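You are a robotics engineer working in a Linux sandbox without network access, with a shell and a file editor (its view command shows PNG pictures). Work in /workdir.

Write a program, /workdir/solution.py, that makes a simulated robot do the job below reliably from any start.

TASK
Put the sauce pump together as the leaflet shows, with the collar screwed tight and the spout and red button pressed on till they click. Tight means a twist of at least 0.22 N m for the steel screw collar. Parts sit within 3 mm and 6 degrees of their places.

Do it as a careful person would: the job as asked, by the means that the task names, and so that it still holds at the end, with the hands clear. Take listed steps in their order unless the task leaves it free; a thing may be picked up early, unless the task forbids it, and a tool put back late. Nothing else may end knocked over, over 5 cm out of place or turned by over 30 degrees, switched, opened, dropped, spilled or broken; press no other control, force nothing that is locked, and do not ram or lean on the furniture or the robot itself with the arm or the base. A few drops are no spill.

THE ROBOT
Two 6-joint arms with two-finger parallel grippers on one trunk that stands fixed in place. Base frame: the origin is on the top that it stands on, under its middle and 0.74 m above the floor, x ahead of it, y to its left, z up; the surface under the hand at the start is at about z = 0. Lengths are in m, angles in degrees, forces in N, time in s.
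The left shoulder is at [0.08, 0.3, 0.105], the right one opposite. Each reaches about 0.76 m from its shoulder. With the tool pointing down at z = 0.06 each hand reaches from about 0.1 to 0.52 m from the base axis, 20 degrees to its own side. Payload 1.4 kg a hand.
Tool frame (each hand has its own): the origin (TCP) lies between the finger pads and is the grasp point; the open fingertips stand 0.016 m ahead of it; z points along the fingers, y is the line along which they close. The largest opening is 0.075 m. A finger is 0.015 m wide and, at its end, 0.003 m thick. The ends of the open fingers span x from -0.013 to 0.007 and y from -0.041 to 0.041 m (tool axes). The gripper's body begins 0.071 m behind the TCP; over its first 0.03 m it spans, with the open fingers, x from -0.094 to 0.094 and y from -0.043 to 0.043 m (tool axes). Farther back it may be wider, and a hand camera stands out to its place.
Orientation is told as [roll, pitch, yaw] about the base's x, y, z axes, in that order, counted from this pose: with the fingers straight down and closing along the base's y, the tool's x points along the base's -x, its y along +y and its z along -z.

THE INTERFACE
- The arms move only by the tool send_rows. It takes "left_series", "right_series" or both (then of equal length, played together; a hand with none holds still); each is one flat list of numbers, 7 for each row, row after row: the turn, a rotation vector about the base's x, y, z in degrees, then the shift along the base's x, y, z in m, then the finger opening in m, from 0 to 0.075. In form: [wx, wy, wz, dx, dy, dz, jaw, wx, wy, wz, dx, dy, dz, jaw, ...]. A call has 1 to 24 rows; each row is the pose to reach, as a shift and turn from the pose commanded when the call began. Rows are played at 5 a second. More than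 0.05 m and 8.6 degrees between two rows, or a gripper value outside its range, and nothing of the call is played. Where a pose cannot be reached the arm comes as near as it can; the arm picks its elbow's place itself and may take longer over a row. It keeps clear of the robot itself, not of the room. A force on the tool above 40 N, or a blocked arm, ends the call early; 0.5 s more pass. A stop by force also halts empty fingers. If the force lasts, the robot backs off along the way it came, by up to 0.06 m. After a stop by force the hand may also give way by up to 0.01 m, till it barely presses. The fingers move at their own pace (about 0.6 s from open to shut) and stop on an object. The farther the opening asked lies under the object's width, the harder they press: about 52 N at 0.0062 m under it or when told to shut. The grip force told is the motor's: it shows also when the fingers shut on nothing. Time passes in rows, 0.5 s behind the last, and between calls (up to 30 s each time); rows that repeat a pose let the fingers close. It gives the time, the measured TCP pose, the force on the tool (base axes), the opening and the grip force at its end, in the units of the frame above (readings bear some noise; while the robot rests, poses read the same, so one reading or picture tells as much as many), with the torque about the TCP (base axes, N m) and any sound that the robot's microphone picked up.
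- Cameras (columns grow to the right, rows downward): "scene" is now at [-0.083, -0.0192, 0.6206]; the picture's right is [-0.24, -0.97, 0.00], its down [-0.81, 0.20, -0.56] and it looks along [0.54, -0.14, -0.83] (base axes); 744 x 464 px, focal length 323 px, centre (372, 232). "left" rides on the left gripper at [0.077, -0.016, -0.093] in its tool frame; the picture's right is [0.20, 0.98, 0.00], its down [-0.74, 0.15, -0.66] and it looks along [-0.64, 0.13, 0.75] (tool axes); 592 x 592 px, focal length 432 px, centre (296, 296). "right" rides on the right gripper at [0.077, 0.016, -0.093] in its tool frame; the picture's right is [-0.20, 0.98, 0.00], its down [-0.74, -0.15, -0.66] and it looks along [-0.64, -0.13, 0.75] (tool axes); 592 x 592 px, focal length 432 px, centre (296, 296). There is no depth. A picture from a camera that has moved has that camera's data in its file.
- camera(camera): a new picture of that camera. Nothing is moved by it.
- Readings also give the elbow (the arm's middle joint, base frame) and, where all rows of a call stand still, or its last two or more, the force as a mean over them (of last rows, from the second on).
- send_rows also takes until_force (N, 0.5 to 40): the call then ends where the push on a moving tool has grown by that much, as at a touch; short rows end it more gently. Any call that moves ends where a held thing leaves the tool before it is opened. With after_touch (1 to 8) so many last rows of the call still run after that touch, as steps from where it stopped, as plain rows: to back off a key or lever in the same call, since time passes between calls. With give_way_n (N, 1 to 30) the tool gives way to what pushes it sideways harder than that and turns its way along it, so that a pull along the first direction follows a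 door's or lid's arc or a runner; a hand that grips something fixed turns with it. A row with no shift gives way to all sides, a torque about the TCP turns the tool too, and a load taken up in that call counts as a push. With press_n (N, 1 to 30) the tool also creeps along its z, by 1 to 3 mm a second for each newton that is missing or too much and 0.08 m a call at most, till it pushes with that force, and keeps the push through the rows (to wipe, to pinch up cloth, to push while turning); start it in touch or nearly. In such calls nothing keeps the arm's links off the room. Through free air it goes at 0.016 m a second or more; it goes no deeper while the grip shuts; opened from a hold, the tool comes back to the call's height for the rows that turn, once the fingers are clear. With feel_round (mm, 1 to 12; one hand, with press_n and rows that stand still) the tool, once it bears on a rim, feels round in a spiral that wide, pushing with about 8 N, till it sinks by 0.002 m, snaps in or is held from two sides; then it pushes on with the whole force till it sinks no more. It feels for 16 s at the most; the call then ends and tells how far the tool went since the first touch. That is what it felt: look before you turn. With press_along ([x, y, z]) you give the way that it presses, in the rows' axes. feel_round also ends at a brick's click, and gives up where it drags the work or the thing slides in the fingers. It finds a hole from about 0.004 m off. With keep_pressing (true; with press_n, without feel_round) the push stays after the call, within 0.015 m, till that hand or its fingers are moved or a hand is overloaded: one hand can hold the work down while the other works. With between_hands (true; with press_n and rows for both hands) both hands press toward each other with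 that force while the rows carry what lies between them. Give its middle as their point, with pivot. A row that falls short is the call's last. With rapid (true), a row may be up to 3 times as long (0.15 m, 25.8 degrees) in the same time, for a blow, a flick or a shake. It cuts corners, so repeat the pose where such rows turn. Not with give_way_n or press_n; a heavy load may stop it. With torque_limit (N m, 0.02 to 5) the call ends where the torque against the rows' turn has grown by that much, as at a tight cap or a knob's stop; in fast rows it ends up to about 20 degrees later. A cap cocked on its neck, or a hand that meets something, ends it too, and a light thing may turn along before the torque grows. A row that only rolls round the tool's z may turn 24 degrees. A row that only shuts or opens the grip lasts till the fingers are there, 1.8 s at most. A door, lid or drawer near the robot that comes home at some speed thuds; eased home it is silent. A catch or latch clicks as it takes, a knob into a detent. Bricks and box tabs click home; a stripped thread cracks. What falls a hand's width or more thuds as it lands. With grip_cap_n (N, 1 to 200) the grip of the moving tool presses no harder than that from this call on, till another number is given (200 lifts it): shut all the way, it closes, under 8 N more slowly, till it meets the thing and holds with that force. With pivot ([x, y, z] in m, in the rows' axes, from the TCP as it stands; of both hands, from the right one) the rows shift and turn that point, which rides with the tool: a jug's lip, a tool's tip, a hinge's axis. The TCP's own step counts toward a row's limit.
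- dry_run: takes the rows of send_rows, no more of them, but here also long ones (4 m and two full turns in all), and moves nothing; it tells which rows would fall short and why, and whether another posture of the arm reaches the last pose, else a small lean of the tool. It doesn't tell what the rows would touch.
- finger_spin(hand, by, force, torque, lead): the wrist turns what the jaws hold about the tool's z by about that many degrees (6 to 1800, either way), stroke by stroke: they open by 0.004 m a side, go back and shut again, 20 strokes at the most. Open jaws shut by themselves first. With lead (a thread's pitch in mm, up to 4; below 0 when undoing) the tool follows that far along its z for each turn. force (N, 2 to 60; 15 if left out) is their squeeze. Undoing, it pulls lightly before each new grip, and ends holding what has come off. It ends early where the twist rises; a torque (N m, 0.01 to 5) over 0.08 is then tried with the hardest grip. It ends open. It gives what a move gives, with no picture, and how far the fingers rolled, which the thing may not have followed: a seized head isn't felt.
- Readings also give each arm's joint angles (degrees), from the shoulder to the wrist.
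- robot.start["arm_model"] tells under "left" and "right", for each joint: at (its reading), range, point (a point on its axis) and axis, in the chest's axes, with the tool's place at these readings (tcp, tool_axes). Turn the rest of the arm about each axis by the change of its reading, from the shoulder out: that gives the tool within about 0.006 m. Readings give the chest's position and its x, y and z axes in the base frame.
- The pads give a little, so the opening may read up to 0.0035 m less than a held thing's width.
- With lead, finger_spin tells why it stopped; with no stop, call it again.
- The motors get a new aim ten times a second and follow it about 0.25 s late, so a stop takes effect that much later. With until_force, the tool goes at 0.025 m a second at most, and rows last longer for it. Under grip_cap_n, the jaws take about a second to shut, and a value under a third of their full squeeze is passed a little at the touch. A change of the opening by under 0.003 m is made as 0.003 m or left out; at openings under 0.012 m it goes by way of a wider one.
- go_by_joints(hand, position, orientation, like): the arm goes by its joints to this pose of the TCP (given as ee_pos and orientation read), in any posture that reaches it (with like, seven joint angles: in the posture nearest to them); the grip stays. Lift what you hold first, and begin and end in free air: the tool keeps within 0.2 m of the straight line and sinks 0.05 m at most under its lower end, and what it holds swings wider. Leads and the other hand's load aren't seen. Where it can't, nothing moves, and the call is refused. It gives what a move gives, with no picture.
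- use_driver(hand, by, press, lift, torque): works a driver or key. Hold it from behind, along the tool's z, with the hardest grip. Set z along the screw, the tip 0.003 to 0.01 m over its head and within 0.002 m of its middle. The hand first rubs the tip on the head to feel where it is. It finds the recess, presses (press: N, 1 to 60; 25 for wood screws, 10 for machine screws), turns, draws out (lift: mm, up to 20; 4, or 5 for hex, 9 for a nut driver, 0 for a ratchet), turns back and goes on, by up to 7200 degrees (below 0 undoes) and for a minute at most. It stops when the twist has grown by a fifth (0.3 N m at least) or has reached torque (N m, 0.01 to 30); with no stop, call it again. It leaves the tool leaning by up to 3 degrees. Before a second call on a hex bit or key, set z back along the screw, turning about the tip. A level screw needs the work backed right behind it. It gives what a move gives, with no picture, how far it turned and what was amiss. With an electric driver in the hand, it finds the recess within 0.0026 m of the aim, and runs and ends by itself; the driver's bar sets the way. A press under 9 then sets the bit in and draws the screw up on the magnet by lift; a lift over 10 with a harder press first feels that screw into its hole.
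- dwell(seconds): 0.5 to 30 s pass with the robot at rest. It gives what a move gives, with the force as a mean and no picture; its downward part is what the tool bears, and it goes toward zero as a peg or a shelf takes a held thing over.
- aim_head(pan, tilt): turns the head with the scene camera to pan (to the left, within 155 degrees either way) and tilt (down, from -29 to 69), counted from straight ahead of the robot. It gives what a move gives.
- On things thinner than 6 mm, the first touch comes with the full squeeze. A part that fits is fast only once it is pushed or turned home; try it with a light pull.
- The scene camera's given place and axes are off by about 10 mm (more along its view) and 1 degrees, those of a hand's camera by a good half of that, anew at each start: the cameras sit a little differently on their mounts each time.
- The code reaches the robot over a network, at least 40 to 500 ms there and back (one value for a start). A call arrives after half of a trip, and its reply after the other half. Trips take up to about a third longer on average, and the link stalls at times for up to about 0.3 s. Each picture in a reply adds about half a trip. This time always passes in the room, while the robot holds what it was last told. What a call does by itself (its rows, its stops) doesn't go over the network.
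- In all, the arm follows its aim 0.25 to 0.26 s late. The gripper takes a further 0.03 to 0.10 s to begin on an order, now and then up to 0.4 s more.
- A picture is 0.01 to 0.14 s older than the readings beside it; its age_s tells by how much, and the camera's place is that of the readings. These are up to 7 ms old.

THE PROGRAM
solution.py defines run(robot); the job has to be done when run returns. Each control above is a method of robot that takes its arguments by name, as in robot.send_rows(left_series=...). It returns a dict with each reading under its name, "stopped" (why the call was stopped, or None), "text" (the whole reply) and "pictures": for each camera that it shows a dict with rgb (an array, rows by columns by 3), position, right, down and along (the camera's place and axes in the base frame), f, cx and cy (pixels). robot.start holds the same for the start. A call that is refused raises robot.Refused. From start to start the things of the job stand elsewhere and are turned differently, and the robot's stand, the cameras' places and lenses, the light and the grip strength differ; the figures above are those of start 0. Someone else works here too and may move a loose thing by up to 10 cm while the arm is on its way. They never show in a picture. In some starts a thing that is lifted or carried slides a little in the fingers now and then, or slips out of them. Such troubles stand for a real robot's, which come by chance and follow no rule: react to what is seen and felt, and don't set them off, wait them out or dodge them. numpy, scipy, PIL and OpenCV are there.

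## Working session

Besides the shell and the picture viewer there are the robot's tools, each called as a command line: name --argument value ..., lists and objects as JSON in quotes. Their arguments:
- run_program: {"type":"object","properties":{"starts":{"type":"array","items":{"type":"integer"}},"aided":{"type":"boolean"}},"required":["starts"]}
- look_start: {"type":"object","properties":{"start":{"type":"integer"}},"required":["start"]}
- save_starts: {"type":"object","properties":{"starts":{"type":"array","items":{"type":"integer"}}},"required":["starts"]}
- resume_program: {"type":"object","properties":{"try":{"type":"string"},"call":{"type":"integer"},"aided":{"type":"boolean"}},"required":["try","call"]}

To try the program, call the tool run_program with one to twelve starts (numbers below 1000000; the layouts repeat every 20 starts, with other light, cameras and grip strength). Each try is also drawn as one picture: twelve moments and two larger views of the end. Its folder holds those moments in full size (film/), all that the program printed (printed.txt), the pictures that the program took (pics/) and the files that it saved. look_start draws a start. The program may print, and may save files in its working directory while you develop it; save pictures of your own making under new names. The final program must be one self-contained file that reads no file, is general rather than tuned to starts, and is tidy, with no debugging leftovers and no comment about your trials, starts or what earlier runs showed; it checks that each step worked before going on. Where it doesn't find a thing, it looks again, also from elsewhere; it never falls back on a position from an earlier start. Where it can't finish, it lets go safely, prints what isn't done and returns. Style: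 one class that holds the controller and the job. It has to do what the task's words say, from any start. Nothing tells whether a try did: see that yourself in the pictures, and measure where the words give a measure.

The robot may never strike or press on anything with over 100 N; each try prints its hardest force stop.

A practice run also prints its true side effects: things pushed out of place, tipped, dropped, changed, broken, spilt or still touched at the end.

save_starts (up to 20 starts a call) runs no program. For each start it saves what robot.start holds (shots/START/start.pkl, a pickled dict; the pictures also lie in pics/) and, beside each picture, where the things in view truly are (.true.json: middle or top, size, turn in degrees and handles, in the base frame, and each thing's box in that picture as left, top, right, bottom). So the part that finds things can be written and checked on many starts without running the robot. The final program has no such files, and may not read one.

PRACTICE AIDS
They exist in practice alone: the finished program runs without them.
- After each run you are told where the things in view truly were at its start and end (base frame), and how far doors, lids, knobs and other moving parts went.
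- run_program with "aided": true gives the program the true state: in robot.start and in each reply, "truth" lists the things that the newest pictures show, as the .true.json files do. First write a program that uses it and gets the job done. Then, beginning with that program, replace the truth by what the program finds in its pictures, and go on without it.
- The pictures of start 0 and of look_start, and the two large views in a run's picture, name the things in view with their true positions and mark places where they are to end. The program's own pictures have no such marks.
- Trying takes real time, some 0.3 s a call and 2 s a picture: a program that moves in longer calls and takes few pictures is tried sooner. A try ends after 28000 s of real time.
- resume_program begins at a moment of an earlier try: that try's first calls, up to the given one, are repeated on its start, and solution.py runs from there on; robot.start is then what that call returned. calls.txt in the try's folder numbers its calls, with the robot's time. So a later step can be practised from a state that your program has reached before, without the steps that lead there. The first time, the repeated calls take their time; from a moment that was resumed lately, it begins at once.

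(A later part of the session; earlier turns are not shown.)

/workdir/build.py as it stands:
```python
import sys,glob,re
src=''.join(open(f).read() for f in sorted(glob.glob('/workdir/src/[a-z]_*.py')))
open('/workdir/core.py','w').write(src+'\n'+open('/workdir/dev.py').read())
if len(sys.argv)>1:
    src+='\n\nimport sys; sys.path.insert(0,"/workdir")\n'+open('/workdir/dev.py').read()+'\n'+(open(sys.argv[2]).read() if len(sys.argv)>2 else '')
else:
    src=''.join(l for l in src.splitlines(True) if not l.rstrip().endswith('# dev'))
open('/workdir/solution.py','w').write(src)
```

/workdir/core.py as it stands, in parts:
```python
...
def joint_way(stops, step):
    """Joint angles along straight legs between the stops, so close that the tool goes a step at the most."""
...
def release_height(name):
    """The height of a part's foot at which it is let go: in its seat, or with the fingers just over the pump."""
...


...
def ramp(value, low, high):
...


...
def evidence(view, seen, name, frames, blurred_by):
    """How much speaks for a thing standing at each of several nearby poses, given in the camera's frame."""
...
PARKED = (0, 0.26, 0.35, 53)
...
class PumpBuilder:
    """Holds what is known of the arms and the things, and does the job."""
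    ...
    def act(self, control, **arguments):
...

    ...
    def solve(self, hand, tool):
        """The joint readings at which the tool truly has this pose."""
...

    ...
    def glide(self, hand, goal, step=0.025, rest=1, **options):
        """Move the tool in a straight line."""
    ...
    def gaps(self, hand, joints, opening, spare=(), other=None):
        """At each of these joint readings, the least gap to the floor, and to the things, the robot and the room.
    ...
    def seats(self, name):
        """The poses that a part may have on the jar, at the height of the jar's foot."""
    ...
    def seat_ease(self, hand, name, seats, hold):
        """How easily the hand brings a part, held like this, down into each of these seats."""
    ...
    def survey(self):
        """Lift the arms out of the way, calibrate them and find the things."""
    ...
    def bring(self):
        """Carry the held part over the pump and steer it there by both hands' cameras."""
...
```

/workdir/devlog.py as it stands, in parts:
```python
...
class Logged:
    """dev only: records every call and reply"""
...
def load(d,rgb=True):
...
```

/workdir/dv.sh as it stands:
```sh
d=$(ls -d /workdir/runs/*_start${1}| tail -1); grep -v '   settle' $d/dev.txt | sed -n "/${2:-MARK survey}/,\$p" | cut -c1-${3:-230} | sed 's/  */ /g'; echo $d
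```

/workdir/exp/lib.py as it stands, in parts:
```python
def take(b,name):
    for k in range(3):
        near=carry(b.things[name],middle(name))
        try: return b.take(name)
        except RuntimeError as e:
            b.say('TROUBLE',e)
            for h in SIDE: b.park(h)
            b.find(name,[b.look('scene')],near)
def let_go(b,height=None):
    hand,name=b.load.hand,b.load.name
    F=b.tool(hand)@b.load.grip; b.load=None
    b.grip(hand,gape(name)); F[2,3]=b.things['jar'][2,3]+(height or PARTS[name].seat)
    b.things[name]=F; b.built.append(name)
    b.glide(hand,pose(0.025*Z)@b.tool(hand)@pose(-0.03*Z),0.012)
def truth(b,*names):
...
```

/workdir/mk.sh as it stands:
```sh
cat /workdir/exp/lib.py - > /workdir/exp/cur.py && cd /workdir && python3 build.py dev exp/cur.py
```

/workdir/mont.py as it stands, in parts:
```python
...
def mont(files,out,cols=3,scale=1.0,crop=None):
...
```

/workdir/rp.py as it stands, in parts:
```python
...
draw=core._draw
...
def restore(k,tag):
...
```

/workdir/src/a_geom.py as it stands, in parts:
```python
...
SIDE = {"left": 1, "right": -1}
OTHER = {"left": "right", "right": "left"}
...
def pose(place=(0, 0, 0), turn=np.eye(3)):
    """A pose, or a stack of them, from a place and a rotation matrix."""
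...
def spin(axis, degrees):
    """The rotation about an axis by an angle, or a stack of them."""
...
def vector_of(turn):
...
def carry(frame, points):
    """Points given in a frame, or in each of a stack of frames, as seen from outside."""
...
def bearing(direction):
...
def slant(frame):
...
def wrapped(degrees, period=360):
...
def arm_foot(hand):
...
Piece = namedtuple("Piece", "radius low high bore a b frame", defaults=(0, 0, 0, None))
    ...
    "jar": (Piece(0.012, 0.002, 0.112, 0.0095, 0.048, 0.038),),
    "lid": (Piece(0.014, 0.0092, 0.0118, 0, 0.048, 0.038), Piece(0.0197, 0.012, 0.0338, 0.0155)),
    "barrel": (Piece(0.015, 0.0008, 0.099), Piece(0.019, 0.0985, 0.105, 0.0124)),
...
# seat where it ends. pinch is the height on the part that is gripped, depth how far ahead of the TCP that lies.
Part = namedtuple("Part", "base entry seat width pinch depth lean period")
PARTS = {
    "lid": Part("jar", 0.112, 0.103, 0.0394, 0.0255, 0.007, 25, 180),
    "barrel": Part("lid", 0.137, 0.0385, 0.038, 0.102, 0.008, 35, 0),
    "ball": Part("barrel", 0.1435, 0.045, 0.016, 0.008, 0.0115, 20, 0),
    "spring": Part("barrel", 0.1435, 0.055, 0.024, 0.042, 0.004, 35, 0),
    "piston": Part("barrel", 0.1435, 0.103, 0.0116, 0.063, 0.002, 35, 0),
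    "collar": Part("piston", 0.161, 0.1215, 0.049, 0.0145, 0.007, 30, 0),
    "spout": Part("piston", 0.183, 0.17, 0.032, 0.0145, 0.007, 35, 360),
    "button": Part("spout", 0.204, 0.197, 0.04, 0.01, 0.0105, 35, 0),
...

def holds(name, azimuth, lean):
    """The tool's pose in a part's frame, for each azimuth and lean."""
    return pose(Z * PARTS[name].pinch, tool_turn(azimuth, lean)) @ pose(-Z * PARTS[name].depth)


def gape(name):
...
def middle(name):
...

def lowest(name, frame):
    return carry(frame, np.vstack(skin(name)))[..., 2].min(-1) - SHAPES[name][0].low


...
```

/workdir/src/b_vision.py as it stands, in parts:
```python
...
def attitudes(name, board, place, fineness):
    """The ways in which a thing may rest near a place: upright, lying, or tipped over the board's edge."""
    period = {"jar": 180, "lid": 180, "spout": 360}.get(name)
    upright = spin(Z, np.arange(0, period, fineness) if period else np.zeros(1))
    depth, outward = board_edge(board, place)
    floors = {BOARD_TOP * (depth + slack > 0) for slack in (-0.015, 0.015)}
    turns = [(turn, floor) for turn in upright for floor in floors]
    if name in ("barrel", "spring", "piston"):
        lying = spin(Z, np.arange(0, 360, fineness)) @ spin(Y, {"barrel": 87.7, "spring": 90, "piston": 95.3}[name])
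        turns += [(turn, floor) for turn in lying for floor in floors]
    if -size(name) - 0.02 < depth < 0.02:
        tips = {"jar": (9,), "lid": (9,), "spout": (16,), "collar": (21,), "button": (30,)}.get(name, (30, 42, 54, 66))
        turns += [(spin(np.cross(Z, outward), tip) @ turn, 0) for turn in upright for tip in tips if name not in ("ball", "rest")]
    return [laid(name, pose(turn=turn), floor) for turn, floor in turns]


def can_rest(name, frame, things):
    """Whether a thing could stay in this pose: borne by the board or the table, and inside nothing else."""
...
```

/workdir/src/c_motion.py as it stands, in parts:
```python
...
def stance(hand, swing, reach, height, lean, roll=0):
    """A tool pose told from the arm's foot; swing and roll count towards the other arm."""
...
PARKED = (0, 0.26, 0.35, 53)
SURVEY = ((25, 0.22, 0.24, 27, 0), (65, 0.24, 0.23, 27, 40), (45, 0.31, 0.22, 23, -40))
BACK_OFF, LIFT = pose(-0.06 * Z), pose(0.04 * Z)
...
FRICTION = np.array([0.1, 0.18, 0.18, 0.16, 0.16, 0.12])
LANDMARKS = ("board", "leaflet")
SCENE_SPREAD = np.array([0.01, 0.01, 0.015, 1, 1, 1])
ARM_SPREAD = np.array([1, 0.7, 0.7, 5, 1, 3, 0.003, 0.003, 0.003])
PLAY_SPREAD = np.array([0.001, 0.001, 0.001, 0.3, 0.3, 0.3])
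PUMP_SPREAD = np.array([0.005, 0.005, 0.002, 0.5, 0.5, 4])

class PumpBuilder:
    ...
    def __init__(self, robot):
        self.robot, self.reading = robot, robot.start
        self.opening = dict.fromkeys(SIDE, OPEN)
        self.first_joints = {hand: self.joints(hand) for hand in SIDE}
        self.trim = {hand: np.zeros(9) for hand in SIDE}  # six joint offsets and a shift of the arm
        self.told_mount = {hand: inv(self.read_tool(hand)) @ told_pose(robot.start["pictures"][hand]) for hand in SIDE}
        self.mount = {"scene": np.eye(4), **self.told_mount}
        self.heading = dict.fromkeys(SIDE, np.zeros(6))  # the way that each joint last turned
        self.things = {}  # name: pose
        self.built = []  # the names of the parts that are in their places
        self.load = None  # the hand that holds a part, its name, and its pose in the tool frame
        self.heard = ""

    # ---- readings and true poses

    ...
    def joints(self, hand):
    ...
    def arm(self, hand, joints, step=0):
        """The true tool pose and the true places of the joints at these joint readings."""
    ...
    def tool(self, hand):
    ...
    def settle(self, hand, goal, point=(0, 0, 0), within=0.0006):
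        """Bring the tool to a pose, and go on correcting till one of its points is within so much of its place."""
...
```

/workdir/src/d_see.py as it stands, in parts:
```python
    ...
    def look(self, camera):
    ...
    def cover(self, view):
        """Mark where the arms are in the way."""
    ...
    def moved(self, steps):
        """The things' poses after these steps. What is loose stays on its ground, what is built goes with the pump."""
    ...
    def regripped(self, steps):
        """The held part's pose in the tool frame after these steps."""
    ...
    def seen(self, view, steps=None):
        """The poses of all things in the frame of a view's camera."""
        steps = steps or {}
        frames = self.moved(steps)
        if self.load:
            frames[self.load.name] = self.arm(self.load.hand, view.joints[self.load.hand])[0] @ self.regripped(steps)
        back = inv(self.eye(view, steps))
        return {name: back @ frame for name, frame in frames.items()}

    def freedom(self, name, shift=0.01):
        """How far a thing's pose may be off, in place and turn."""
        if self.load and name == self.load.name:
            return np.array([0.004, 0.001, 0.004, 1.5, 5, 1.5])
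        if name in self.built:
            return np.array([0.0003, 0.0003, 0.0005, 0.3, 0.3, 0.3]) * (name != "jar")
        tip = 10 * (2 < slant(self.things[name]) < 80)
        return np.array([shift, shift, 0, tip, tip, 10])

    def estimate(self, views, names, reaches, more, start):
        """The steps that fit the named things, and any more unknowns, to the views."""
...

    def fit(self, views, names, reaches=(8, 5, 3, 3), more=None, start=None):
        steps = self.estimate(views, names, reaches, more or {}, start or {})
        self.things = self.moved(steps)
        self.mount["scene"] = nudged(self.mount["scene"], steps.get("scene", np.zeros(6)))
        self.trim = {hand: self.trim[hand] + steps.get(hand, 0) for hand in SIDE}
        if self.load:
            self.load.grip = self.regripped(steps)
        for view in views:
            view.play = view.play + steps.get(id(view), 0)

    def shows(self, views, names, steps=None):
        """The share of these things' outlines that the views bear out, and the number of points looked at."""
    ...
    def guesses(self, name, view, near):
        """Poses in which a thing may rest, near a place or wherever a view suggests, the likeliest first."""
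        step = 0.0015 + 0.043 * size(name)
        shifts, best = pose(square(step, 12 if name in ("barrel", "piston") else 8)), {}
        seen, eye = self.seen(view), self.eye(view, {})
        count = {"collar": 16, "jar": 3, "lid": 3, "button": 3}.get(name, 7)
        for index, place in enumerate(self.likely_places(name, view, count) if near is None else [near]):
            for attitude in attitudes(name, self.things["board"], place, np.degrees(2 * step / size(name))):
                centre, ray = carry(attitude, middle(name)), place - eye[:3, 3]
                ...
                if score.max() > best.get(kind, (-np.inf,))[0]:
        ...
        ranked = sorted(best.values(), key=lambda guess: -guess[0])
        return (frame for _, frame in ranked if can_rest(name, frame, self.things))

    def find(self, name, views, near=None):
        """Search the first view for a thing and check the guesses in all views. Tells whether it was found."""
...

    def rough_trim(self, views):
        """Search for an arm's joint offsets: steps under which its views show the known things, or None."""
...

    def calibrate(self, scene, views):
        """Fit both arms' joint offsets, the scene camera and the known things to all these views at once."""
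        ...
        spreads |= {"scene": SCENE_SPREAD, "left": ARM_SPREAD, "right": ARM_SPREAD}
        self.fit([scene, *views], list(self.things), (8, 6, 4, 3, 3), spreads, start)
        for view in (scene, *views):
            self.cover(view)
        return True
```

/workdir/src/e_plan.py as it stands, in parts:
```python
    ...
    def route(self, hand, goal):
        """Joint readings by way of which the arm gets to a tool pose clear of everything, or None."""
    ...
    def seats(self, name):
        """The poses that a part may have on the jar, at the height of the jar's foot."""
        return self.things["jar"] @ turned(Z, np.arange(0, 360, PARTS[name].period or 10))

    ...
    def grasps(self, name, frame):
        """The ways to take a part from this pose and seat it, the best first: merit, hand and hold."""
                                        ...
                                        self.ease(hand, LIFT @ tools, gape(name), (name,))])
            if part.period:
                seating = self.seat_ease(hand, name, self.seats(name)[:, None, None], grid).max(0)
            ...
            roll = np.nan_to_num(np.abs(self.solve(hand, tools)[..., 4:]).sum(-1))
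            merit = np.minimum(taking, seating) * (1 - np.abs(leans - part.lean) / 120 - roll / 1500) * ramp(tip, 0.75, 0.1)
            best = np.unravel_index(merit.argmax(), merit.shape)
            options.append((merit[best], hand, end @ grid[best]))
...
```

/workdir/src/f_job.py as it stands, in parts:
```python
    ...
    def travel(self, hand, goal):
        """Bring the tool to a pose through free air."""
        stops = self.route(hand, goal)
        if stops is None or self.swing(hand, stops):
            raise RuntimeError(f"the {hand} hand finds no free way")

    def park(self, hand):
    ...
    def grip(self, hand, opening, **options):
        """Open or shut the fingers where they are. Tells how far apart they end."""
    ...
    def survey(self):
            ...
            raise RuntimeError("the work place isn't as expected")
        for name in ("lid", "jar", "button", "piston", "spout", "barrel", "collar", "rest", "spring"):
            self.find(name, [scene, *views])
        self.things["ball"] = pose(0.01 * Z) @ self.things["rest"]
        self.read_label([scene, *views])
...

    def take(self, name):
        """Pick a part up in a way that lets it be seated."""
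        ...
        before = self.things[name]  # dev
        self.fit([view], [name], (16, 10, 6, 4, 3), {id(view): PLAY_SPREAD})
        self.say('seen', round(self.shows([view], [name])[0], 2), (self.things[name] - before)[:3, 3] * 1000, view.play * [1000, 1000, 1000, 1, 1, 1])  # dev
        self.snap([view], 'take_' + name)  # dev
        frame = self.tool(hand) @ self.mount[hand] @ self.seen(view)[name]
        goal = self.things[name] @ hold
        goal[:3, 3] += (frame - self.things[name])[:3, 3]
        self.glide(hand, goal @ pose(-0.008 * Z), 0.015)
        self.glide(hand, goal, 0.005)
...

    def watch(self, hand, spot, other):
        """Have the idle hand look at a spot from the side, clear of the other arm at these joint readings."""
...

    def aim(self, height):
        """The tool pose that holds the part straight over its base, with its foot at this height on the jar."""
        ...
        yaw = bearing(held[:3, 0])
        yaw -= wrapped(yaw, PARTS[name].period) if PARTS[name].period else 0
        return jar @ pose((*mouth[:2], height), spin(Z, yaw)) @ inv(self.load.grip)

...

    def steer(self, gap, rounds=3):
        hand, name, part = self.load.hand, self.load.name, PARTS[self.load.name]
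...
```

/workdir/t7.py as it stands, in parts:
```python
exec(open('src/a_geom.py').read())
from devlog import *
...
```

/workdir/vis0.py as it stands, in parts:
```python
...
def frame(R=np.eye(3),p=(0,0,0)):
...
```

View /workdir/v/m.png

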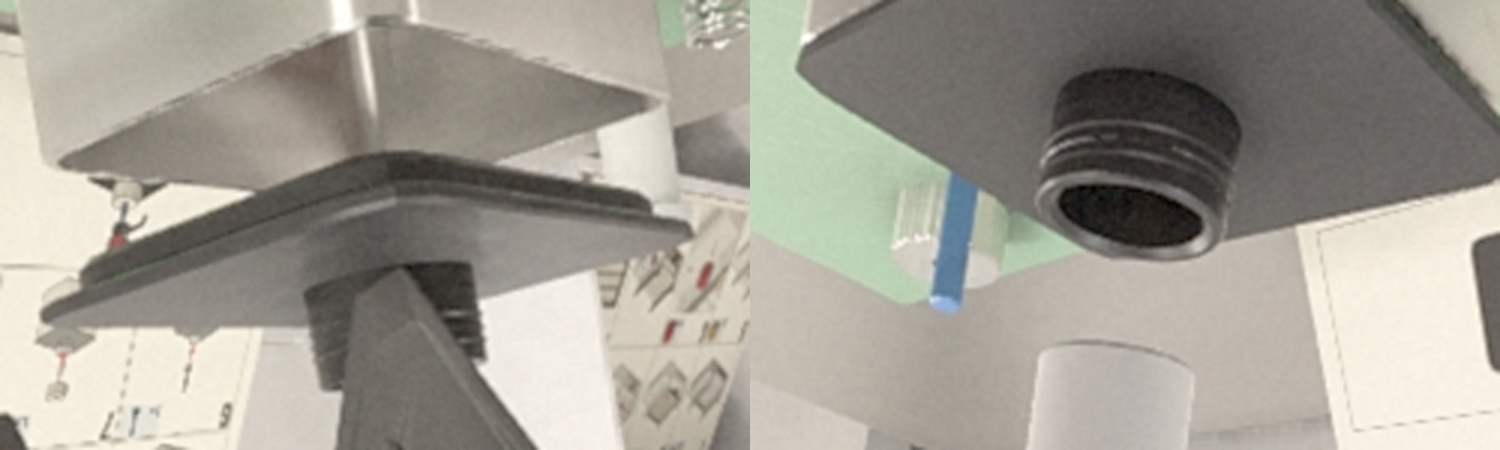

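```bash
cd /workdir && export OMP_NUM_THREADS=1 OPENBLAS_NUM_THREADS=1 && python3 - <<'E'
s=open('src/a_geom.py').read()
s=s.replace('''    "lid": (Piece(0.014, 0.0092, 0.0118, 0, 0.048, 0.038), Piece(0.0197, 0.012, 0.0338, 0.0155)),''','''    "lid": (Piece(0.0085, 0.0005, 0.009, 0, 0.048, 0.038), Piece(0.0197, 0.012, 0.0338, 0.0155),
            Piece(0.014, 0.0092, 0.0118, 0, 0.048, 0.038)),''')
open('src/a_geom.py','w').write(s)
s=open('src/d_see.py').read()
s=s.replace("""            frames[self.load.name] = self.arm(self.load.hand, view.joints[self.load.hand])[0] @ self.regripped(steps)
""","""            hand = self.load.hand
            frames[self.load.name] = self.arm(hand, view.joints[hand], steps.get(hand, 0))[0] @ self.regripped(steps)
""")
a=s.index("    def rough_trim("); b=s.index("    def calibrate(")
s=s[:a]+'''    def search(self, views, names, spreads, blurred_by, count=500):
        """Search at random, ever more finely, for the steps under which the views show the named things."""
        spread = np.concatenate(list(spreads.values()))
        cuts = np.cumsum([len(values) for values in spreads.values()])[:-1]
        best = np.zeros((1, len(spread)))
        for width, softness in ((1, 1), (0.5, 0.75), (0.3, 0.55), (0.15, 0.35), (0.08, 0.2)):
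            trials = np.vstack([best, self.chance.choice(best, count) + width * self.chance.normal(size=(count, len(spread)))])
            steps, score = dict(zip(spreads, np.split(trials * spread, cuts, 1))), -(trials ** 2).sum(1) / 4
            for view in views:
                stacks = {name: np.broadcast_to(frames, (len(trials), 4, 4)) for name, frames in self.seen(view, steps).items()}
                seen = {name: frames[0] for name, frames in stacks.items()}
                score += sum(evidence(view, seen, name, stacks[name], softness * blurred_by) * (1 + 2 * (name in LANDMARKS))
                             for name in names)
            best = trials[np.argsort(-score)[:15]]
        return dict(zip(spreads, np.split(best[0] * spread, cuts)))

    def rough_trim(self, views):
        """Search for an arm's joint offsets: steps under which its views show the known things, or None."""
        hand, names = views[0].camera, list(self.things)
        spread = ARM_SPREAD + np.r_[1, np.zeros(5), 0.01, 0.01, 0]
        spreads = {hand: spread} | dict.fromkeys(names, np.zeros(6)) | {id(view): PLAY_SPREAD for view in views}
        for _ in range(4):
            steps = self.estimate(views, names, (16, 12, 8, 5, 4), spreads, self.search(views, names, {hand: spread}, 14, 1500))
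            self.note += [round(min(self.shows([view], names, steps)[0] for view in views), 2)]  # dev
            if min(self.shows([view], names, steps)[0] for view in views) > 0.4:
                return {key: step for key, step in steps.items() if key not in names}
        return None

    def register(self, view):
        """Correct what is known of a hand's pose, for the posture that it has now, by the things in its view."""
        names, spreads = [name for name in self.things if name != "spring"], {view.camera: DRIFT_SPREAD}
        start = self.search([view], names, spreads, 6)
        self.fit([view], names, (8, 5, 3), {name: self.freedom(name) / 10 for name in names} | spreads, start)

'''+s[b:]
s=s.replace("""        for view in (scene, *views):
            self.cover(view)
        return True""","""        self.calibrated = dict(self.trim)
        for view in (scene, *views):
            self.cover(view)
        return True""")
s=s.replace("""            return np.array([0.004, 0.001, 0.004, 1.5, 5, 1.5])""","""            return np.array([0.004, 0.001, 0.004, 1.5, 4, 1.5])""")
open('src/d_see.py','w').write(s)
s=open('src/c_motion.py').read()
s=s.replace("SURVEY = ((25, 0.22, 0.24, 27, 0), (65, 0.24, 0.23, 27, 40), (45, 0.31, 0.22, 23, -40))","SURVEY = ((25, 0.22, 0.24, 27, 0), (65, 0.24, 0.23, 27, 40), (62, 0.43, 0.25, 38, 0), (45, 0.31, 0.22, 23, -40))")
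s=s.replace("PUMP_SPREAD = np.array([0.005, 0.005, 0.002, 0.5, 0.5, 4])","DRIFT_SPREAD = np.array([0.5, 0.3, 0.3, 0.4, 0.4, 0.4, 0.002, 0.002, 0.002])\nPUMP_SPREAD = np.array([0.003, 0.003, 0, 0, 0, 2])")
s=s.replace("        self.told_mount =","        self.calibrated = dict(self.trim)  # the trim that suits all postures\n        self.told_mount =")
s=s.replace('''        self.heard = ""
''','''        self.heard = ""
        self.chance = np.random.default_rng(0)
''')
open('src/c_motion.py','w').write(s)
s=open('src/f_job.py').read()
s=s.replace("""        stops = self.route(hand, goal)
""","""        self.trim[hand] = self.calibrated[hand]
        stops = self.route(hand, goal)
""")
s=s.replace("""        self.fit([view], [name], (16, 10, 6, 4, 3), {id(view): PLAY_SPREAD})
""","""        self.register(view)
        self.fit([view], [name], (8, 5, 3, 3), {hand: DRIFT_SPREAD / 4}, self.search([view], [name], {name: self.freedom(name) / 3}, 3))
""")
s=s.replace(", view.play * [1000, 1000, 1000, 1, 1, 1])",", (self.trim[hand] - self.calibrated[hand]) * np.r_[[1] * 6, [1000] * 3])")
s=s.replace("""        frame = self.tool(hand) @ self.mount[hand] @ self.seen(view)[name]
        goal = self.things[name] @ hold
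        goal[:3, 3] += (frame - self.things[name])[:3, 3]
""","""        frame = self.things[name]
        goal = frame @ hold
""")
a=s.index("    def steer(")
s=s[:a]+'''    def sight(self, views, first):
        """Fit the held part, the pump and both hands' poses to a picture from each hand."""
        name, start = self.load.name, {}
        if first:
            for view in views:
                self.register(view)
            start = self.search(views, [name], {name: self.freedom(name)}, 3)
        spreads = dict.fromkeys(SIDE, DRIFT_SPREAD / 2) | dict.fromkeys(LANDMARKS, PLAY_SPREAD) | {"pump": PUMP_SPREAD}
        self.fit(views, [name, *self.built, *LANDMARKS], (7, 5, 3, 3, 2), spreads, start)

    def steer(self, gap, rounds=3):
        hand, name, part = self.load.hand, self.load.name, PARTS[self.load.name]
        for count in range(rounds):
            views = [self.look(hand), self.look(OTHER[hand])]
            before = self.load.grip, self.things['jar'], self.tool(hand)  # dev
            self.sight(views, count == 0)
            goal = self.aim(part.entry + gap)
            miss = (goal @ self.load.grip - self.tool(hand) @ self.load.grip)[:3, 3]
            self.say('steer', 'miss', miss * 1000, vector_of(goal @ inv(self.tool(hand))), 'grip', (self.load.grip - before[0])[:3, 3] * 1000, vector_of(self.load.grip @ inv(before[0])), 'jar', (self.things['jar'] - before[1])[:2, 3] * 1000, 'tool', (self.tool(hand) - before[2])[:3, 3] * 1000, np.array([[100 * self.shows([v], [n])[0] for v in views] for n in (name, part.base)]).ravel().astype(int))  # dev
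            self.snap(views, 'steer_' + name)  # dev
            if norm(miss[:2]) < 0.0007 and abs(miss[2]) < 0.003:
                break
            self.settle(hand, goal, self.load.grip[:3, 3])
'''
open('src/f_job.py','w').write(s)
s=open('src/e_plan.py').read()
s=s.replace("""            merit = np.minimum(taking, seating) * (1 - np.abs(leans - part.lean) / 120 - roll / 1500) * ramp(tip, 0.75, 0.1)""","""            merit = np.minimum(taking, seating) * (1 - np.abs(leans - part.lean) / 120 - roll / 1500) * ramp(tip, 0.75, 0.1)
            merit *= 1 - 0.3 * ramp(norm(frame[:3, 3] - arm_foot(hand)), 0.35, 0.65)""")
open('src/e_plan.py','w').write(s)
E
python3 build.py; cat > t_x.py <<'E'
from rp import *; import time,os
os.environ['SAY']='1'; ims=[]
def fix(b): b.calibrated=dict(b.trim); b.chance=np.random.default_rng(0); return b
b=fix(restore('012_start14','took' if 0 else 'survey')); v=view(b,24); b.register(v); print('lid',b.shows([v],['lid']),b.trim['left']-b.calibrated['left'])
b.load=restore('012_start14',32).load; b.things.pop('lid'); b.trim=dict(b.calibrated)
for k,(m,n) in enumerate(((31,32),(36,37),(39,40))):
    t=time.time(); V=[view(b,m),view(b,n)]; b.sight(V,k==0)
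    F=inv(b.things['jar'])@b.tool('left')@b.load.grip; print(F[:3,3]*1000,vector_of(F),b.things['jar'][:3,3]*1000,[[round(b.shows([v],[x])[0],2) for v in V] for x in('lid','jar')],time.time()-t)
    if k==1: ims+=[draw(b,v,sc=1) for v in V]
b=fix(restore('012_start14','survey')); b.things.pop('lid'); v=view(b,50); t=time.time(); b.register(v); print('barrel',b.shows([v],['barrel']),(b.trim['right']-b.calibrated['right'])*np.r_[[1]*6,[1000]*3],time.time()-t); ims+=[draw(b,v,sc=1)]
mont(ims,'v/m.png',3,.85,crop=(0,0,592,400))
E
python3 t_x.py
```

```text
lid (0.810425370824839, 395.0) [ 0.1  0.  -0.  -0.   0.3  0.1 -0.  -0.  -0. ]
[  3.5  -0.2 134.4] [  0.6  -2.2 179.7] [222.4 -51.2  12. ] [[0.46, 0.44], [0.63, 0.75]] 1.369624376296997
[  0.3   0.2 118.3] [ -0.   -0.  179.2] [223.  -51.2  12. ] [[0.48, 0.39], [0.45, 0.69]] 0.2813236713409424
[ -2.9  -1.8 124.5] [  -0.2   -0.8 -179.4] [223.2 -51.1  12. ] [[0.51, 0.4], [0.51, 0.7]] 0.2857203483581543
barrel (0.7226519075285539, 192.0) [-0.3  0.2  0.3  0.5 -0.3 -0.6  1.4  0.4 -2.6] 0.4177846908569336
```

View /workdir/v/m.png

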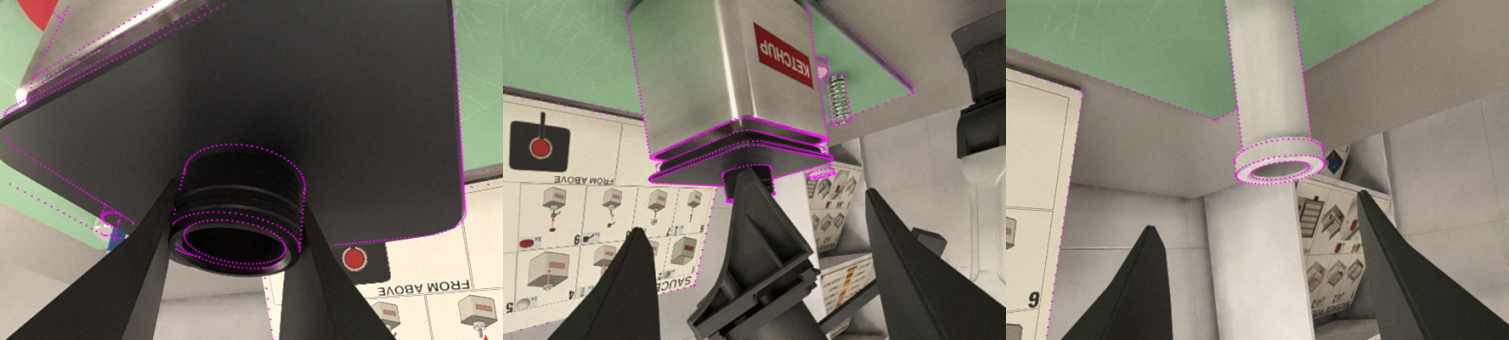

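```bash
cd /workdir && export OMP_NUM_THREADS=1 OPENBLAS_NUM_THREADS=1 && python3 - <<'E'
s=open('src/d_see.py').read()
s=s.replace("""    def fit(self, views, names, reaches=(8, 5, 3, 3), more=None, start=None):
        steps = self.estimate(views, names, reaches, more or {}, start or {})
""","""    def fit(self, views, names, reaches, more=None, starts=({},)):
        \"\"\"Fit from each of the starts, and take over the result that the views bear out best.\"\"\"
        results = [self.estimate(views, names, reaches, more or {}, start) for start in starts]
        steps = max(results, key=lambda result: self.shows(views, names, result)[0] if len(results) > 1 else 0)
""")
s=s.replace("""        start = self.search([view], names, spreads, 6)
        self.fit([view], names, (8, 5, 3), {name: self.freedom(name) / 10 for name in names} | spreads, start)
""","""        starts = {}, self.search([view], names, spreads, 6)
        self.fit([view], names, (10, 7, 5, 3), {name: self.freedom(name) / 10 for name in names} | spreads, starts)
""")
s=s.replace("(8, 6, 4, 3, 3), spreads, start)","(8, 6, 4, 3, 3), spreads, [start])")
open('src/d_see.py','w').write(s)
s=open('src/f_job.py').read()
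s=s.replace("""{hand: DRIFT_SPREAD / 4}, self.search([view], [name], {name: self.freedom(name) / 3}, 3))""","""{hand: DRIFT_SPREAD / 4}, ({}, self.search([view], [name], {name: self.freedom(name) / 3}, 3)))""")
s=s.replace("""        name, start = self.load.name, {}
""","""        name = self.load.name
""")
s=s.replace("""            start = self.search(views, [name], {name: self.freedom(name)}, 3)
""","""            starts = {}, *(self.search(views, [name], {name: self.freedom(name)}, 3) for _ in range(2))
            self.fit(views, [name], (10, 7, 5, 3), {}, starts)
""")
s=s.replace("(7, 5, 3, 3, 2), spreads, start)","(6, 4, 3, 3, 2), spreads)")
open('src/f_job.py','w').write(s)
E
python3 build.py; python3 t_x.py; python3 build.py dev exp/cur.py
```

```text
lid (0.8105463980374558, 395.0) [ 0.1  0.  -0.  -0.   0.3  0.1 -0.  -0.  -0. ]
[  2.9   0.8 134.3] [  0.6  -1.5 179.1] [223.1 -50.4  12. ] [[0.81, 0.42], [0.51, 0.74]] 2.034266710281372
[ -0.3   1.1 118.1] [ -0.1  -0.  178.5] [223.1 -50.7  12. ] [[0.81, 0.32], [0.55, 0.69]] 0.29723644256591797
[ -3.1  -1.7 124.1] [  -0.2   -0.6 -178.3] [223.3 -51.   12. ] [[0.81, 0.31], [0.75, 0.7]] 0.2913858890533447
barrel (0.7187985576324127, 192.0) [-0.3  0.2  0.3  0.5 -0.3 -0.6  1.4  0.3 -2.6] 0.5494074821472168
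```

run_program --starts '[14]' --aided true

```text
start 14: the program crashed; ended at 16 s after 15 calls; force stops 0; side effects: none; picture: runs/014_start14/film.png
truly, at the start (base frame, m): steel pump jar middle [0.223, -0.048, 0.068], turned -89.0 degrees; black pump lid middle [0.345, 0.122, 0.029], turned -89.0 degrees; white pump barrel middle [0.287, 0.227, 0.065], turned -168.0 degrees; steel valve ball middle [0.225, 0.104, 0.03], turned -89.0 degrees; steel spring middle [0.22, 0.164, 0.04], turned 73.0 degrees; blue piston middle [0.329, -0.241, 0.052], turned -111.0 degrees; steel screw collar middle [0.381, -0.312, 0.025], turned -135.0 degrees; black pump spout middle [0.185, -0.338, 0.029], turned -130.0 degrees; red push button middle [0.191, -0.152, 0.02], turned -68.0 degrees; ball rest middle [0.225, 0.104, 0.018], turned -89.0 degrees; green prep board middle [0.304, -0.045, 0.006], turned -89.0 degrees; sauce pump leaflet middle [0.559, 0.024, 0.133], turned -89.0 degrees
truly, at the end (base frame, m): steel pump jar middle [0.223, -0.048, 0.068], turned -89.0 degrees; black pump lid middle [0.345, 0.122, 0.029], turned -89.0 degrees; white pump barrel middle [0.287, 0.227, 0.065], turned -168.0 degrees; steel valve ball middle [0.225, 0.104, 0.03], turned -89.0 degrees; steel spring middle [0.22, 0.164, 0.04], turned 73.0 degrees; blue piston middle [0.329, -0.241, 0.052], turned -111.0 degrees; steel screw collar middle [0.381, -0.312, 0.025], turned -135.0 degrees; black pump spout middle [0.185, -0.338, 0.029], turned -130.0 degrees; red push button middle [0.191, -0.152, 0.02], turned -68.0 degrees; ball rest middle [0.225, 0.104, 0.018], turned -89.0 degrees; green prep board middle [0.304, -0.045, 0.006], turned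 -89.0 degrees; sauce pump leaflet middle [0.559, 0.024, 0.133], turned -89.0 degrees
Traceback (most recent call last):
  File "solution.py", line 1358, in run
    b.travel(hand,T); b.look(hand); n+=1
    ~~~~~~~~^^^^^^^^
  File "solution.py", line 1174, in travel
    self.trim[hand] = self.calibrated[hand]
                      ^^^^^^^^^^^^^^^
AttributeError: 'PumpBuilder' object has no attribute 'calibrated'. Did you mean: 'calibrate'?
```

```bash
cd /workdir && sh dv.sh 14
```

```text
/workdir/runs/014_start14grep: /workdir/runs/014_start14/dev.txt: No such file or directory
```

```bash
cd /workdir && cat >> exp/lib.py <<'E'
def rel(b): return (inv(b.things['jar'])@b.tool(b.load.hand)@b.load.grip)[:3,3]*1000
def insert(b):
    h,name=b.load.hand,b.load.name; part=PARTS[name]
    b.settle(h,b.aim(part.entry+0.002),b.load.grip[:3,3]); b.say('over',rel(b))
    b.glide(h,b.aim(max(part.entry-0.007,release_height(name)-0.001)),0.003); b.tell(h,'down'); b.say(rel(b))
    if rel(b)[2]>part.entry*1000-3.5 and name!='ball':
        b.act('send_rows',**{h+'_series':[0,0,0,0,0,0,0]*4},press_n=5,press_along=[0,0,-1],feel_round=4); b.tell(h,'feel'); b.say(rel(b))
    b.glide(h,b.aim(release_height(name)),0.005,until_force=10); b.tell(h,'deep'); b.say(rel(b))
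def check(b,h,name):
    V=[b.look(h),b.look(OTHER[h])]; b.snap(V,'after_'+name); truth(b,*b.built[-2:]); b.mark(name+'_on')
E
sh mk.sh <<'E'
def run(robot):
    b=PumpBuilder(Logged(robot))
    b.survey(); b.mark('survey')
    for name in ('lid','barrel','ball','spring','piston'):
        take(b,name); b.bring(); h=b.load.hand; truth(b,name); b.mark(name+'_over')
        insert(b); let_go(b); check(b,h,name)
E
```

```text
(no output)
```

run_program --starts '[14]' --aided true

```text
start 14: the program crashed; ended at 59 s after 32 calls; force stops 0; side effects: none; picture: runs/015_start14/film.png
truly, at the start (base frame, m): steel pump jar middle [0.223, -0.048, 0.068], turned -89.0 degrees; black pump lid middle [0.345, 0.122, 0.029], turned -89.0 degrees; white pump barrel middle [0.287, 0.227, 0.065], turned -168.0 degrees; steel valve ball middle [0.225, 0.104, 0.03], turned -89.0 degrees; steel spring middle [0.22, 0.164, 0.04], turned 73.0 degrees; blue piston middle [0.329, -0.241, 0.052], turned -111.0 degrees; steel screw collar middle [0.381, -0.312, 0.025], turned -135.0 degrees; black pump spout middle [0.185, -0.338, 0.029], turned -130.0 degrees; red push button middle [0.191, -0.152, 0.02], turned -68.0 degrees; ball rest middle [0.225, 0.104, 0.018], turned -89.0 degrees; green prep board middle [0.304, -0.045, 0.006], turned -89.0 degrees; sauce pump leaflet middle [0.559, 0.024, 0.133], turned -89.0 degrees
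truly, at the end (base frame, m): steel pump jar middle [0.223, -0.048, 0.068], turned -89.0 degrees; black pump lid middle [0.363, 0.035, 0.029], turned -88.0 degrees; white pump barrel middle [0.287, 0.227, 0.065], turned -168.0 degrees; steel valve ball middle [0.225, 0.104, 0.03], turned -89.0 degrees; steel spring middle [0.22, 0.164, 0.04], turned 73.0 degrees; blue piston middle [0.329, -0.241, 0.052], turned -111.0 degrees; steel screw collar middle [0.381, -0.312, 0.025], turned -135.0 degrees; black pump spout middle [0.185, -0.338, 0.029], turned -130.0 degrees; red push button middle [0.191, -0.152, 0.02], turned -68.0 degrees; ball rest middle [0.225, 0.104, 0.018], turned -89.0 degrees; green prep board middle [0.304, -0.045, 0.006], turned -89.0 degrees; sauce pump leaflet middle [0.559, 0.024, 0.133], turned -89.0 degrees
Traceback (most recent call last):
  File "solution.py", line 1360, in run
    take(b,name); b.bring(); h=b.load.hand; truth(b,name); b.mark(name+'_over')
                  ~~~~~~~^^
  File "solution.py", line 1268, in bring
    self.travel(hand, tools[best])
    ~~~~~~~~~~~^^^^^^^^^^^^^^^^^^^
  File "solution.py", line 1177, in travel
    raise RuntimeError(f"the {hand} hand finds no free way")
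RuntimeError: the left hand finds no free way
```

```bash
cd /workdir && sh dv.sh 14 'MARK survey' 330
```

```text
[26 31s] MARK survey
[26 31s] take lid left 0.99 lean 25
[28 53s] seen 0.24 [ 1.9 -11.4 0. ] [-0.8 -0.2 0.2 0.1 -0.4 -0.2 -2.9 4.3 -4.2]
[30 56s] at [-0.1 0.8 0.1]
[31 58s] shut tcp [347. 109.9 44.4] F [ 0.2 -0.3 0.2] T [-4. 2. -1.] w 0.0 g 44 | 
/workdir/runs/015_start14
```

```bash
cd /workdir && export OMP_NUM_THREADS=1 OPENBLAS_NUM_THREADS=1 && python3 - <<'E'
s=open('src/d_see.py').read()
s=s.replace("""        starts = {}, self.search([view], names, spreads, 6)
        self.fit([view], names, (10, 7, 5, 3), {name: self.freedom(name) / 10 for name in names} | spreads, starts)
""","""        things, starts = self.things, ({}, self.search([view], names, spreads, 6))
        self.fit([view], names, (10, 7, 5, 3), {name: self.freedom(name) / 10 for name in names} | spreads, starts)
        self.things = things

    def review(self, views):
        \"\"\"Find anew what the views don't show in its known place; the first is searched. Tells whether a thing moved.\"\"\"
        before = dict(self.things)
        if self.built and self.missed(views[0], self.built):
            wide = {"pump": PUMP_SPREAD * (18, 18, 0, 0, 0, 10)}
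            starts = {}, *(self.search(views[:1], self.built, wide, 20, 2000) for _ in range(3))
            self.fit(views, self.built, (12, 8, 5, 3), wide, starts)
        for name in FINDING_ORDER:
            if name in before and name not in self.built and self.missed(views[0], [name]) and not self.find(name, views):
                self.things[name] = before[name]
        if "ball" in self.things.keys() - set(self.built) and norm((before["ball"] - before["rest"])[:2, 3]) < 0.008:
            self.things["ball"] = self.things["rest"] @ inv(before["rest"]) @ before["ball"]
        return not all(same_place(name, before[name], self.things[name]) for name in before)

    def missed(self, view, names):
        \"\"\"Whether a view should show these things, and doesn't.\"\"\"
        slack = {view.camera: SCENE_SPREAD / 20} if view.camera == "scene" else {}
        share, count = self.shows([view], names, self.estimate([view], names, (4, 4), slack, {}))
        return count > 12 and share < 0.35
""")
s=s.replace("""        return (frame for _, frame in ranked if can_rest(name, frame, self.things))""","""        return (frame for _, frame in ranked if can_rest(name, frame, self.things)
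                and not any(same_place(name, frame, wrong, 3) for wrong in self.refuted.get(name, ())))""")
open('src/d_see.py','w').write(s)
s=open('src/a_geom.py').read()
s=s.replace('''def lowest(name''','''def same_place(name, first, second, slack=1):
    """Whether two poses of a thing are about the same, given its symmetry."""
    step = inv(first) @ second
    tip = min(slant(step), 180 - slant(step)) if name == "spring" else slant(step) * (name != "ball")
    twist = wrapped(bearing(step[:3, 0]), PERIOD[name]) if name in PERIOD else 0
    return max(norm(carry(step, middle(name)) - middle(name)) / 0.005, tip / 10, abs(twist) / 8) < slack


def lowest(name''')
s=s.replace('''Part = namedtuple("Part", "base entry seat width pinch depth lean period")''','''Part = namedtuple("Part", "base entry seat width pinch depth lean")''')
s=s.replace("25, 180),","25),").replace("35, 360),","35),").replace("35, 0),\n","35),\n").replace("20, 0),\n","20),\n").replace("30, 0),\n","30),\n")
s=s.replace('''

def holds(''','''PERIOD = {"jar": 180, "lid": 180, "spout": 360}  # the turn after which a thing that isn't round looks the same


def holds(''')
open('src/a_geom.py','w').write(s)
s=open('src/b_vision.py').read()
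s=s.replace('''    period = {"jar": 180, "lid": 180, "spout": 360}.get(name)
    upright = spin(Z, np.arange(0, period, fineness) if period else np.zeros(1))''','''    upright = spin(Z, np.arange(0, PERIOD.get(name, 1), fineness))''')
open('src/b_vision.py','w').write(s)
s=open('src/e_plan.py').read()
s=s.replace("PARTS[name].period or 10","PERIOD.get(name, 10)").replace("if part.period:","if name in PERIOD:")
open('src/e_plan.py','w').write(s)
s=open('src/c_motion.py').read()
s=s.replace("LANDMARKS = (",'''LOOKOUTS = ((10, 0.16, 0.2, 12, 0), (-25, 0.22, 0.22, 20, -30), (60, 0.16, 0.2, 12, 30), (10, 0.36, 0.22, 25, 20),
            (40, 0.42, 0.22, 28, -20))
FINDING_ORDER = ("lid", "jar", "button", "piston", "spout", "barrel", "collar", "rest", "spring")
LANDMARKS = (''')
s=s.replace("        self.built = []","        self.refuted = {}  # name: poses in which a close look didn't show the thing\n        self.built = []")
open('src/c_motion.py','w').write(s)
s=open('src/f_job.py').read()
s=s.replace("""        yaw -= wrapped(yaw, PARTS[name].period) if PARTS[name].period else 0""","""        yaw -= wrapped(yaw, PERIOD[name]) if name in PERIOD else 0""")
s=s.replace("""        for name in ("lid", "jar", "button", "piston", "spout", "barrel", "collar", "rest", "spring"):
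            self.find(name, [scene, *views])
""","""        for name in FINDING_ORDER:
            self.find(name, [scene, *views])
        for name in FINDING_ORDER:
            if name not in self.things and not any(self.find(name, [view, scene]) for view in views):
                self.seek(name)
""")
a=s.index("    def take("); b=s.index("    def watch(")
s=s[:a]+'''    def seek(self, name):
        """Look for a thing from one place after another. Tells whether it was found."""
        for hand in SIDE:
            self.park(hand)
        scene = self.look("scene")
        if self.find(name, [scene]):
            return True
        for hand in SIDE:
            for numbers in (*LOOKOUTS, *SURVEY):
                if self.route(hand, stance(hand, *numbers)) is not None:
                    self.travel(hand, stance(hand, *numbers))
                    view = self.look(hand)
                    self.register(view)
                    if self.find(name, [view, scene]):
                        return True
            self.park(hand)
        self.refuted.pop(name, None)
        return False

    def confirm(self, name, hand):
        """Measure a part's pose with the hand close to it. Tells whether the part and all else are as planned for."""
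        view, scene, planned = self.look(hand), self.look("scene"), self.things[name]
        if self.review([scene]):
            return False
        self.register(view)
        starts = {}, self.search([view], [name], {name: self.freedom(name) / 3}, 3)
        self.fit([view], [name], (8, 5, 3, 3), {hand: DRIFT_SPREAD / 4}, starts)
        fitted = self.things[name]
        self.say('seen', round(self.shows([view], [name])[0], 2), (fitted - planned)[:3, 3] * 1000, (self.trim[hand] - self.calibrated[hand]) * np.r_[[1] * 6, [1000] * 3])  # dev
        self.snap([view], 'take_' + name)  # dev
        if self.shows([view], [name])[0] < 0.6:
            if not self.find(name, [view, scene], carry(planned, middle(name))):
                self.refuted.setdefault(name, []).append(planned)
                self.find(name, [scene, view])
            if name not in self.things or not same_place(name, fitted, self.things[name]):
                return False
            self.things[name] = fitted
        return same_place(name, planned, fitted, 2.5)

    def take(self, name):
        """Pick a part up in a way that lets it be seated."""
        for _ in range(5):
            if name not in self.things and not self.seek(name):
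                raise RuntimeError(f"the {name} can't be found")
            merit, hand, hold = self.grasps(name, self.things[name])
            self.say('take', name, hand, round(merit, 2), 'lean', round(180 - slant(hold)))  # dev
            self.park(OTHER[hand])
            self.opening[hand] = gape(name)
            self.travel(hand, self.things[name] @ hold @ BACK_OFF)
            if self.confirm(name, hand):
                break
        else:
            raise RuntimeError(f"the {name} doesn't show clearly")
        goal = self.things[name] @ hold
        self.glide(hand, goal @ pose(-0.008 * Z), 0.015)
        self.settle(hand, goal, within=0.0012)
        width = self.grip(hand, 0)
        self.tell(hand, 'shut')  # dev
        if abs(width + 0.0015 - PARTS[name].width) > 0.004:
            raise RuntimeError(f"the {hand} hand missed the {name}")
        grip = inv(self.tool(hand)) @ self.things.pop(name)
        grip[1, 3] -= carry(grip, PARTS[name].pinch * Z)[1]
        self.load = SimpleNamespace(hand=hand, name=name, width=width, grip=grip)
        self.glide(hand, LIFT @ self.tool(hand), 0.012)

'''+s[b:]
open('src/f_job.py','w').write(s)
s=open('exp/lib.py').read()
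a=s.index("def take("); b=s.index("def let_go")
s='''def take(b,name):
    for k in range(3):
        try: b.take(name); b.bring(); return
        except RuntimeError as e:
            b.say('TROUBLE',e)
            if b.load: raise
            for h in SIDE:
                if b.opening[h]<0.01: b.grip(h,0.05)
                b.park(h)
            b.things.pop(name,None)
'''+s[b:]
open('exp/lib.py','w').write(s)
E
grep -n "PARTS = " -A10 src/a_geom.py
sh mk.sh <<'E'
def run(robot):
    b=PumpBuilder(Logged(robot))
    b.survey(); b.mark('survey')
    for name in ('lid','barrel','ball','spring','piston'):
        take(b,name); h=b.load.hand; truth(b,name); b.mark(name+'_over')
        insert(b); let_go(b); check(b,h,name)
E
```

```text
223:PARTS = {
224-    "lid": Part("jar", 0.112, 0.103, 0.0394, 0.0255, 0.007, 25),
225-    "barrel": Part("lid", 0.137, 0.0385, 0.038, 0.102, 0.008, 35),
226-    "ball": Part("barrel", 0.1435, 0.045, 0.016, 0.008, 0.0115, 20),
227-    "spring": Part("barrel", 0.1435, 0.055, 0.024, 0.042, 0.004, 35),
228-    "piston": Part("barrel", 0.1435, 0.103, 0.0116, 0.063, 0.002, 35),
229-    "collar": Part("piston", 0.161, 0.1215, 0.049, 0.0145, 0.007, 30),
230-    "spout": Part("piston", 0.183, 0.17, 0.032, 0.0145, 0.007, 35),
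231-    "button": Part("spout", 0.204, 0.197, 0.04, 0.01, 0.0105, 35),
232-}
233-PERIOD = {"jar": 180, "lid": 180, "spout": 360}  # the turn after which a thing that isn't round looks the same
```

run_program --starts '[14]' --aided true

```text
start 14: the program crashed; ended at 64 s after 35 calls; force stops 0; side effects: pump lid is still touched; picture: runs/016_start14/film.png
truly, at the start (base frame, m): steel pump jar middle [0.223, -0.048, 0.068], turned -89.0 degrees; black pump lid middle [0.345, 0.122, 0.029], turned -89.0 degrees; white pump barrel middle [0.287, 0.227, 0.065], turned -168.0 degrees; steel valve ball middle [0.225, 0.104, 0.03], turned -89.0 degrees; steel spring middle [0.22, 0.164, 0.04], turned 73.0 degrees; blue piston middle [0.329, -0.241, 0.052], turned -111.0 degrees; steel screw collar middle [0.381, -0.312, 0.025], turned -135.0 degrees; black pump spout middle [0.185, -0.338, 0.029], turned -130.0 degrees; red push button middle [0.191, -0.152, 0.02], turned -68.0 degrees; ball rest middle [0.225, 0.104, 0.018], turned -89.0 degrees; green prep board middle [0.304, -0.045, 0.006], turned -89.0 degrees; sauce pump leaflet middle [0.559, 0.024, 0.133], turned -89.0 degrees
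truly, at the end (base frame, m): steel pump jar middle [0.223, -0.048, 0.068], turned -89.0 degrees; black pump lid middle [0.341, 0.123, 0.065], turned -88.0 degrees; white pump barrel middle [0.287, 0.227, 0.065], turned -168.0 degrees; steel valve ball middle [0.225, 0.104, 0.03], turned -89.0 degrees; steel spring middle [0.22, 0.164, 0.04], turned 73.0 degrees; blue piston middle [0.329, -0.241, 0.052], turned -111.0 degrees; steel screw collar middle [0.381, -0.312, 0.025], turned -135.0 degrees; black pump spout middle [0.185, -0.338, 0.029], turned -130.0 degrees; red push button middle [0.191, -0.152, 0.02], turned -68.0 degrees; ball rest middle [0.225, 0.104, 0.018], turned -89.0 degrees; green prep board middle [0.304, -0.045, 0.006], turned -89.0 degrees; sauce pump leaflet middle [0.559, 0.024, 0.133], turned -89.0 degrees
Traceback (most recent call last):
  File "solution.py", line 1439, in run
    take(b,name); h=b.load.hand; truth(b,name); b.mark(name+'_over')
    ~~~~^^^^^^^^
  File "solution.py", line 1408, in take
    try: b.take(name); b.bring(); return
                       ~~~~~~~^^
  File "solution.py", line 1345, in bring
    self.travel(hand, tools[best])
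    ~~~~~~~~~~~^^^^^^^^^^^^^^^^^^^
  File "solution.py", line 1211, in travel
    raise RuntimeError(f"the {hand} hand finds no free way")
RuntimeError: the left hand finds no free way
```

```bash
cd /workdir && sh dv.sh 14 'MARK survey' 330
```

```text
[26 31s] MARK survey
[26 31s] take lid left 0.99 lean 25
[29 55s] seen 0.8 [0.3 0.2 0. ] [ 0.1 -0. -0. -0. 0.2 0.1 0.2 -0.6 -0.2]
[34 62s] shut tcp [344.3 121.4 43.1] F [ 0.7 -0.6 0.2] T [10. -3. 2.] w 38.1 g 58 | 
[35 64s] TROUBLE the left hand finds no free way
/workdir/runs/016_start14
```

```bash
cd /workdir && export OMP_NUM_THREADS=1 OPENBLAS_NUM_THREADS=1 && cat > t_x.py <<'E'
from rp import *
b=restore('016_start14',29); L=b.robot.L; b.reading=L[34]
b.load=SimpleNamespace(hand='left',name='lid',width=.038,grip=inv(b.tool('left'))@b.things.pop('lid')); b.opening['left']=0; b.reading=L[35]
hand,name='left','lid'; seats, hold = b.seats(name), inv(b.load.grip)
tools = seats @ pose(0.132 * Z) @ hold; e=b.seat_ease(hand, name, seats, hold); print(e, b.solve(hand,tools))
ends = np.array([b.joints(hand), b.solve(hand, tools[e.argmax()])]); print(ends)
rise = (b.solve(hand, stance(hand, *PARKED)) - ends) * (0, 1, 1, 1, 1, 0)
for shares in ((0,0),(.5,.2),(1,1)):
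    stops = [*(ends + rise * np.array(shares)[:, None]), ends[1]]
    way = joint_way([ends[0], *stops], 0.012); print(shares,[(g[::4]*1000).astype(int) for g in b.gaps(hand, way, 0, other=b.joints('right'))])
E
python3 t_x.py
```

```text
[0. 0.] [[-60.5   nan   nan   nan  -9.8 162.7]
 [-63.9  15.3 -12.7  69.4   8.7 -20.5]]
[[-29.2   6.1  20.2  45.2  -5.5  10.6]
 [-60.5   nan   nan   nan  -9.8 162.7]]
numpy/linalg/_linalg.py:2431: RuntimeWarning: invalid value encountered in det
  r = _umath_linalg.det(a, signature=signature)
Traceback (most recent call last):
  File "/workdir/t_x.py", line 10, in <module>
    way = joint_way([ends[0], *stops], 0.012); print(shares,[(g[::4]*1000).astype(int) for g in b.gaps(hand, way, 0, other=b.joints('right'))])
  File "/workdir/core.py", line 148, in joint_way
    turn = norm(vector_of(tools[1:] @ inv(tools[:-1])), axis=1).max()
                ~~~~~~~~~^^^^^^^^^^^^^^^^^^^^^^^^^^^^^
  File "/workdir/core.py", line 55, in vector_of
    return Rotation.from_matrix(turn[..., :3, :3]).as_rotvec(degrees=True)
           ~~~~~~~~~~~~~~~~~~~~^^^^^^^^^^^^^^^^^^^
  File "scipy/spatial/transform/_rotation.pyx", line 1159, in scipy.spatial.transform._rotation.Rotation.from_matrix
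numpy.linalg.LinAlgError: SVD did not converge
```

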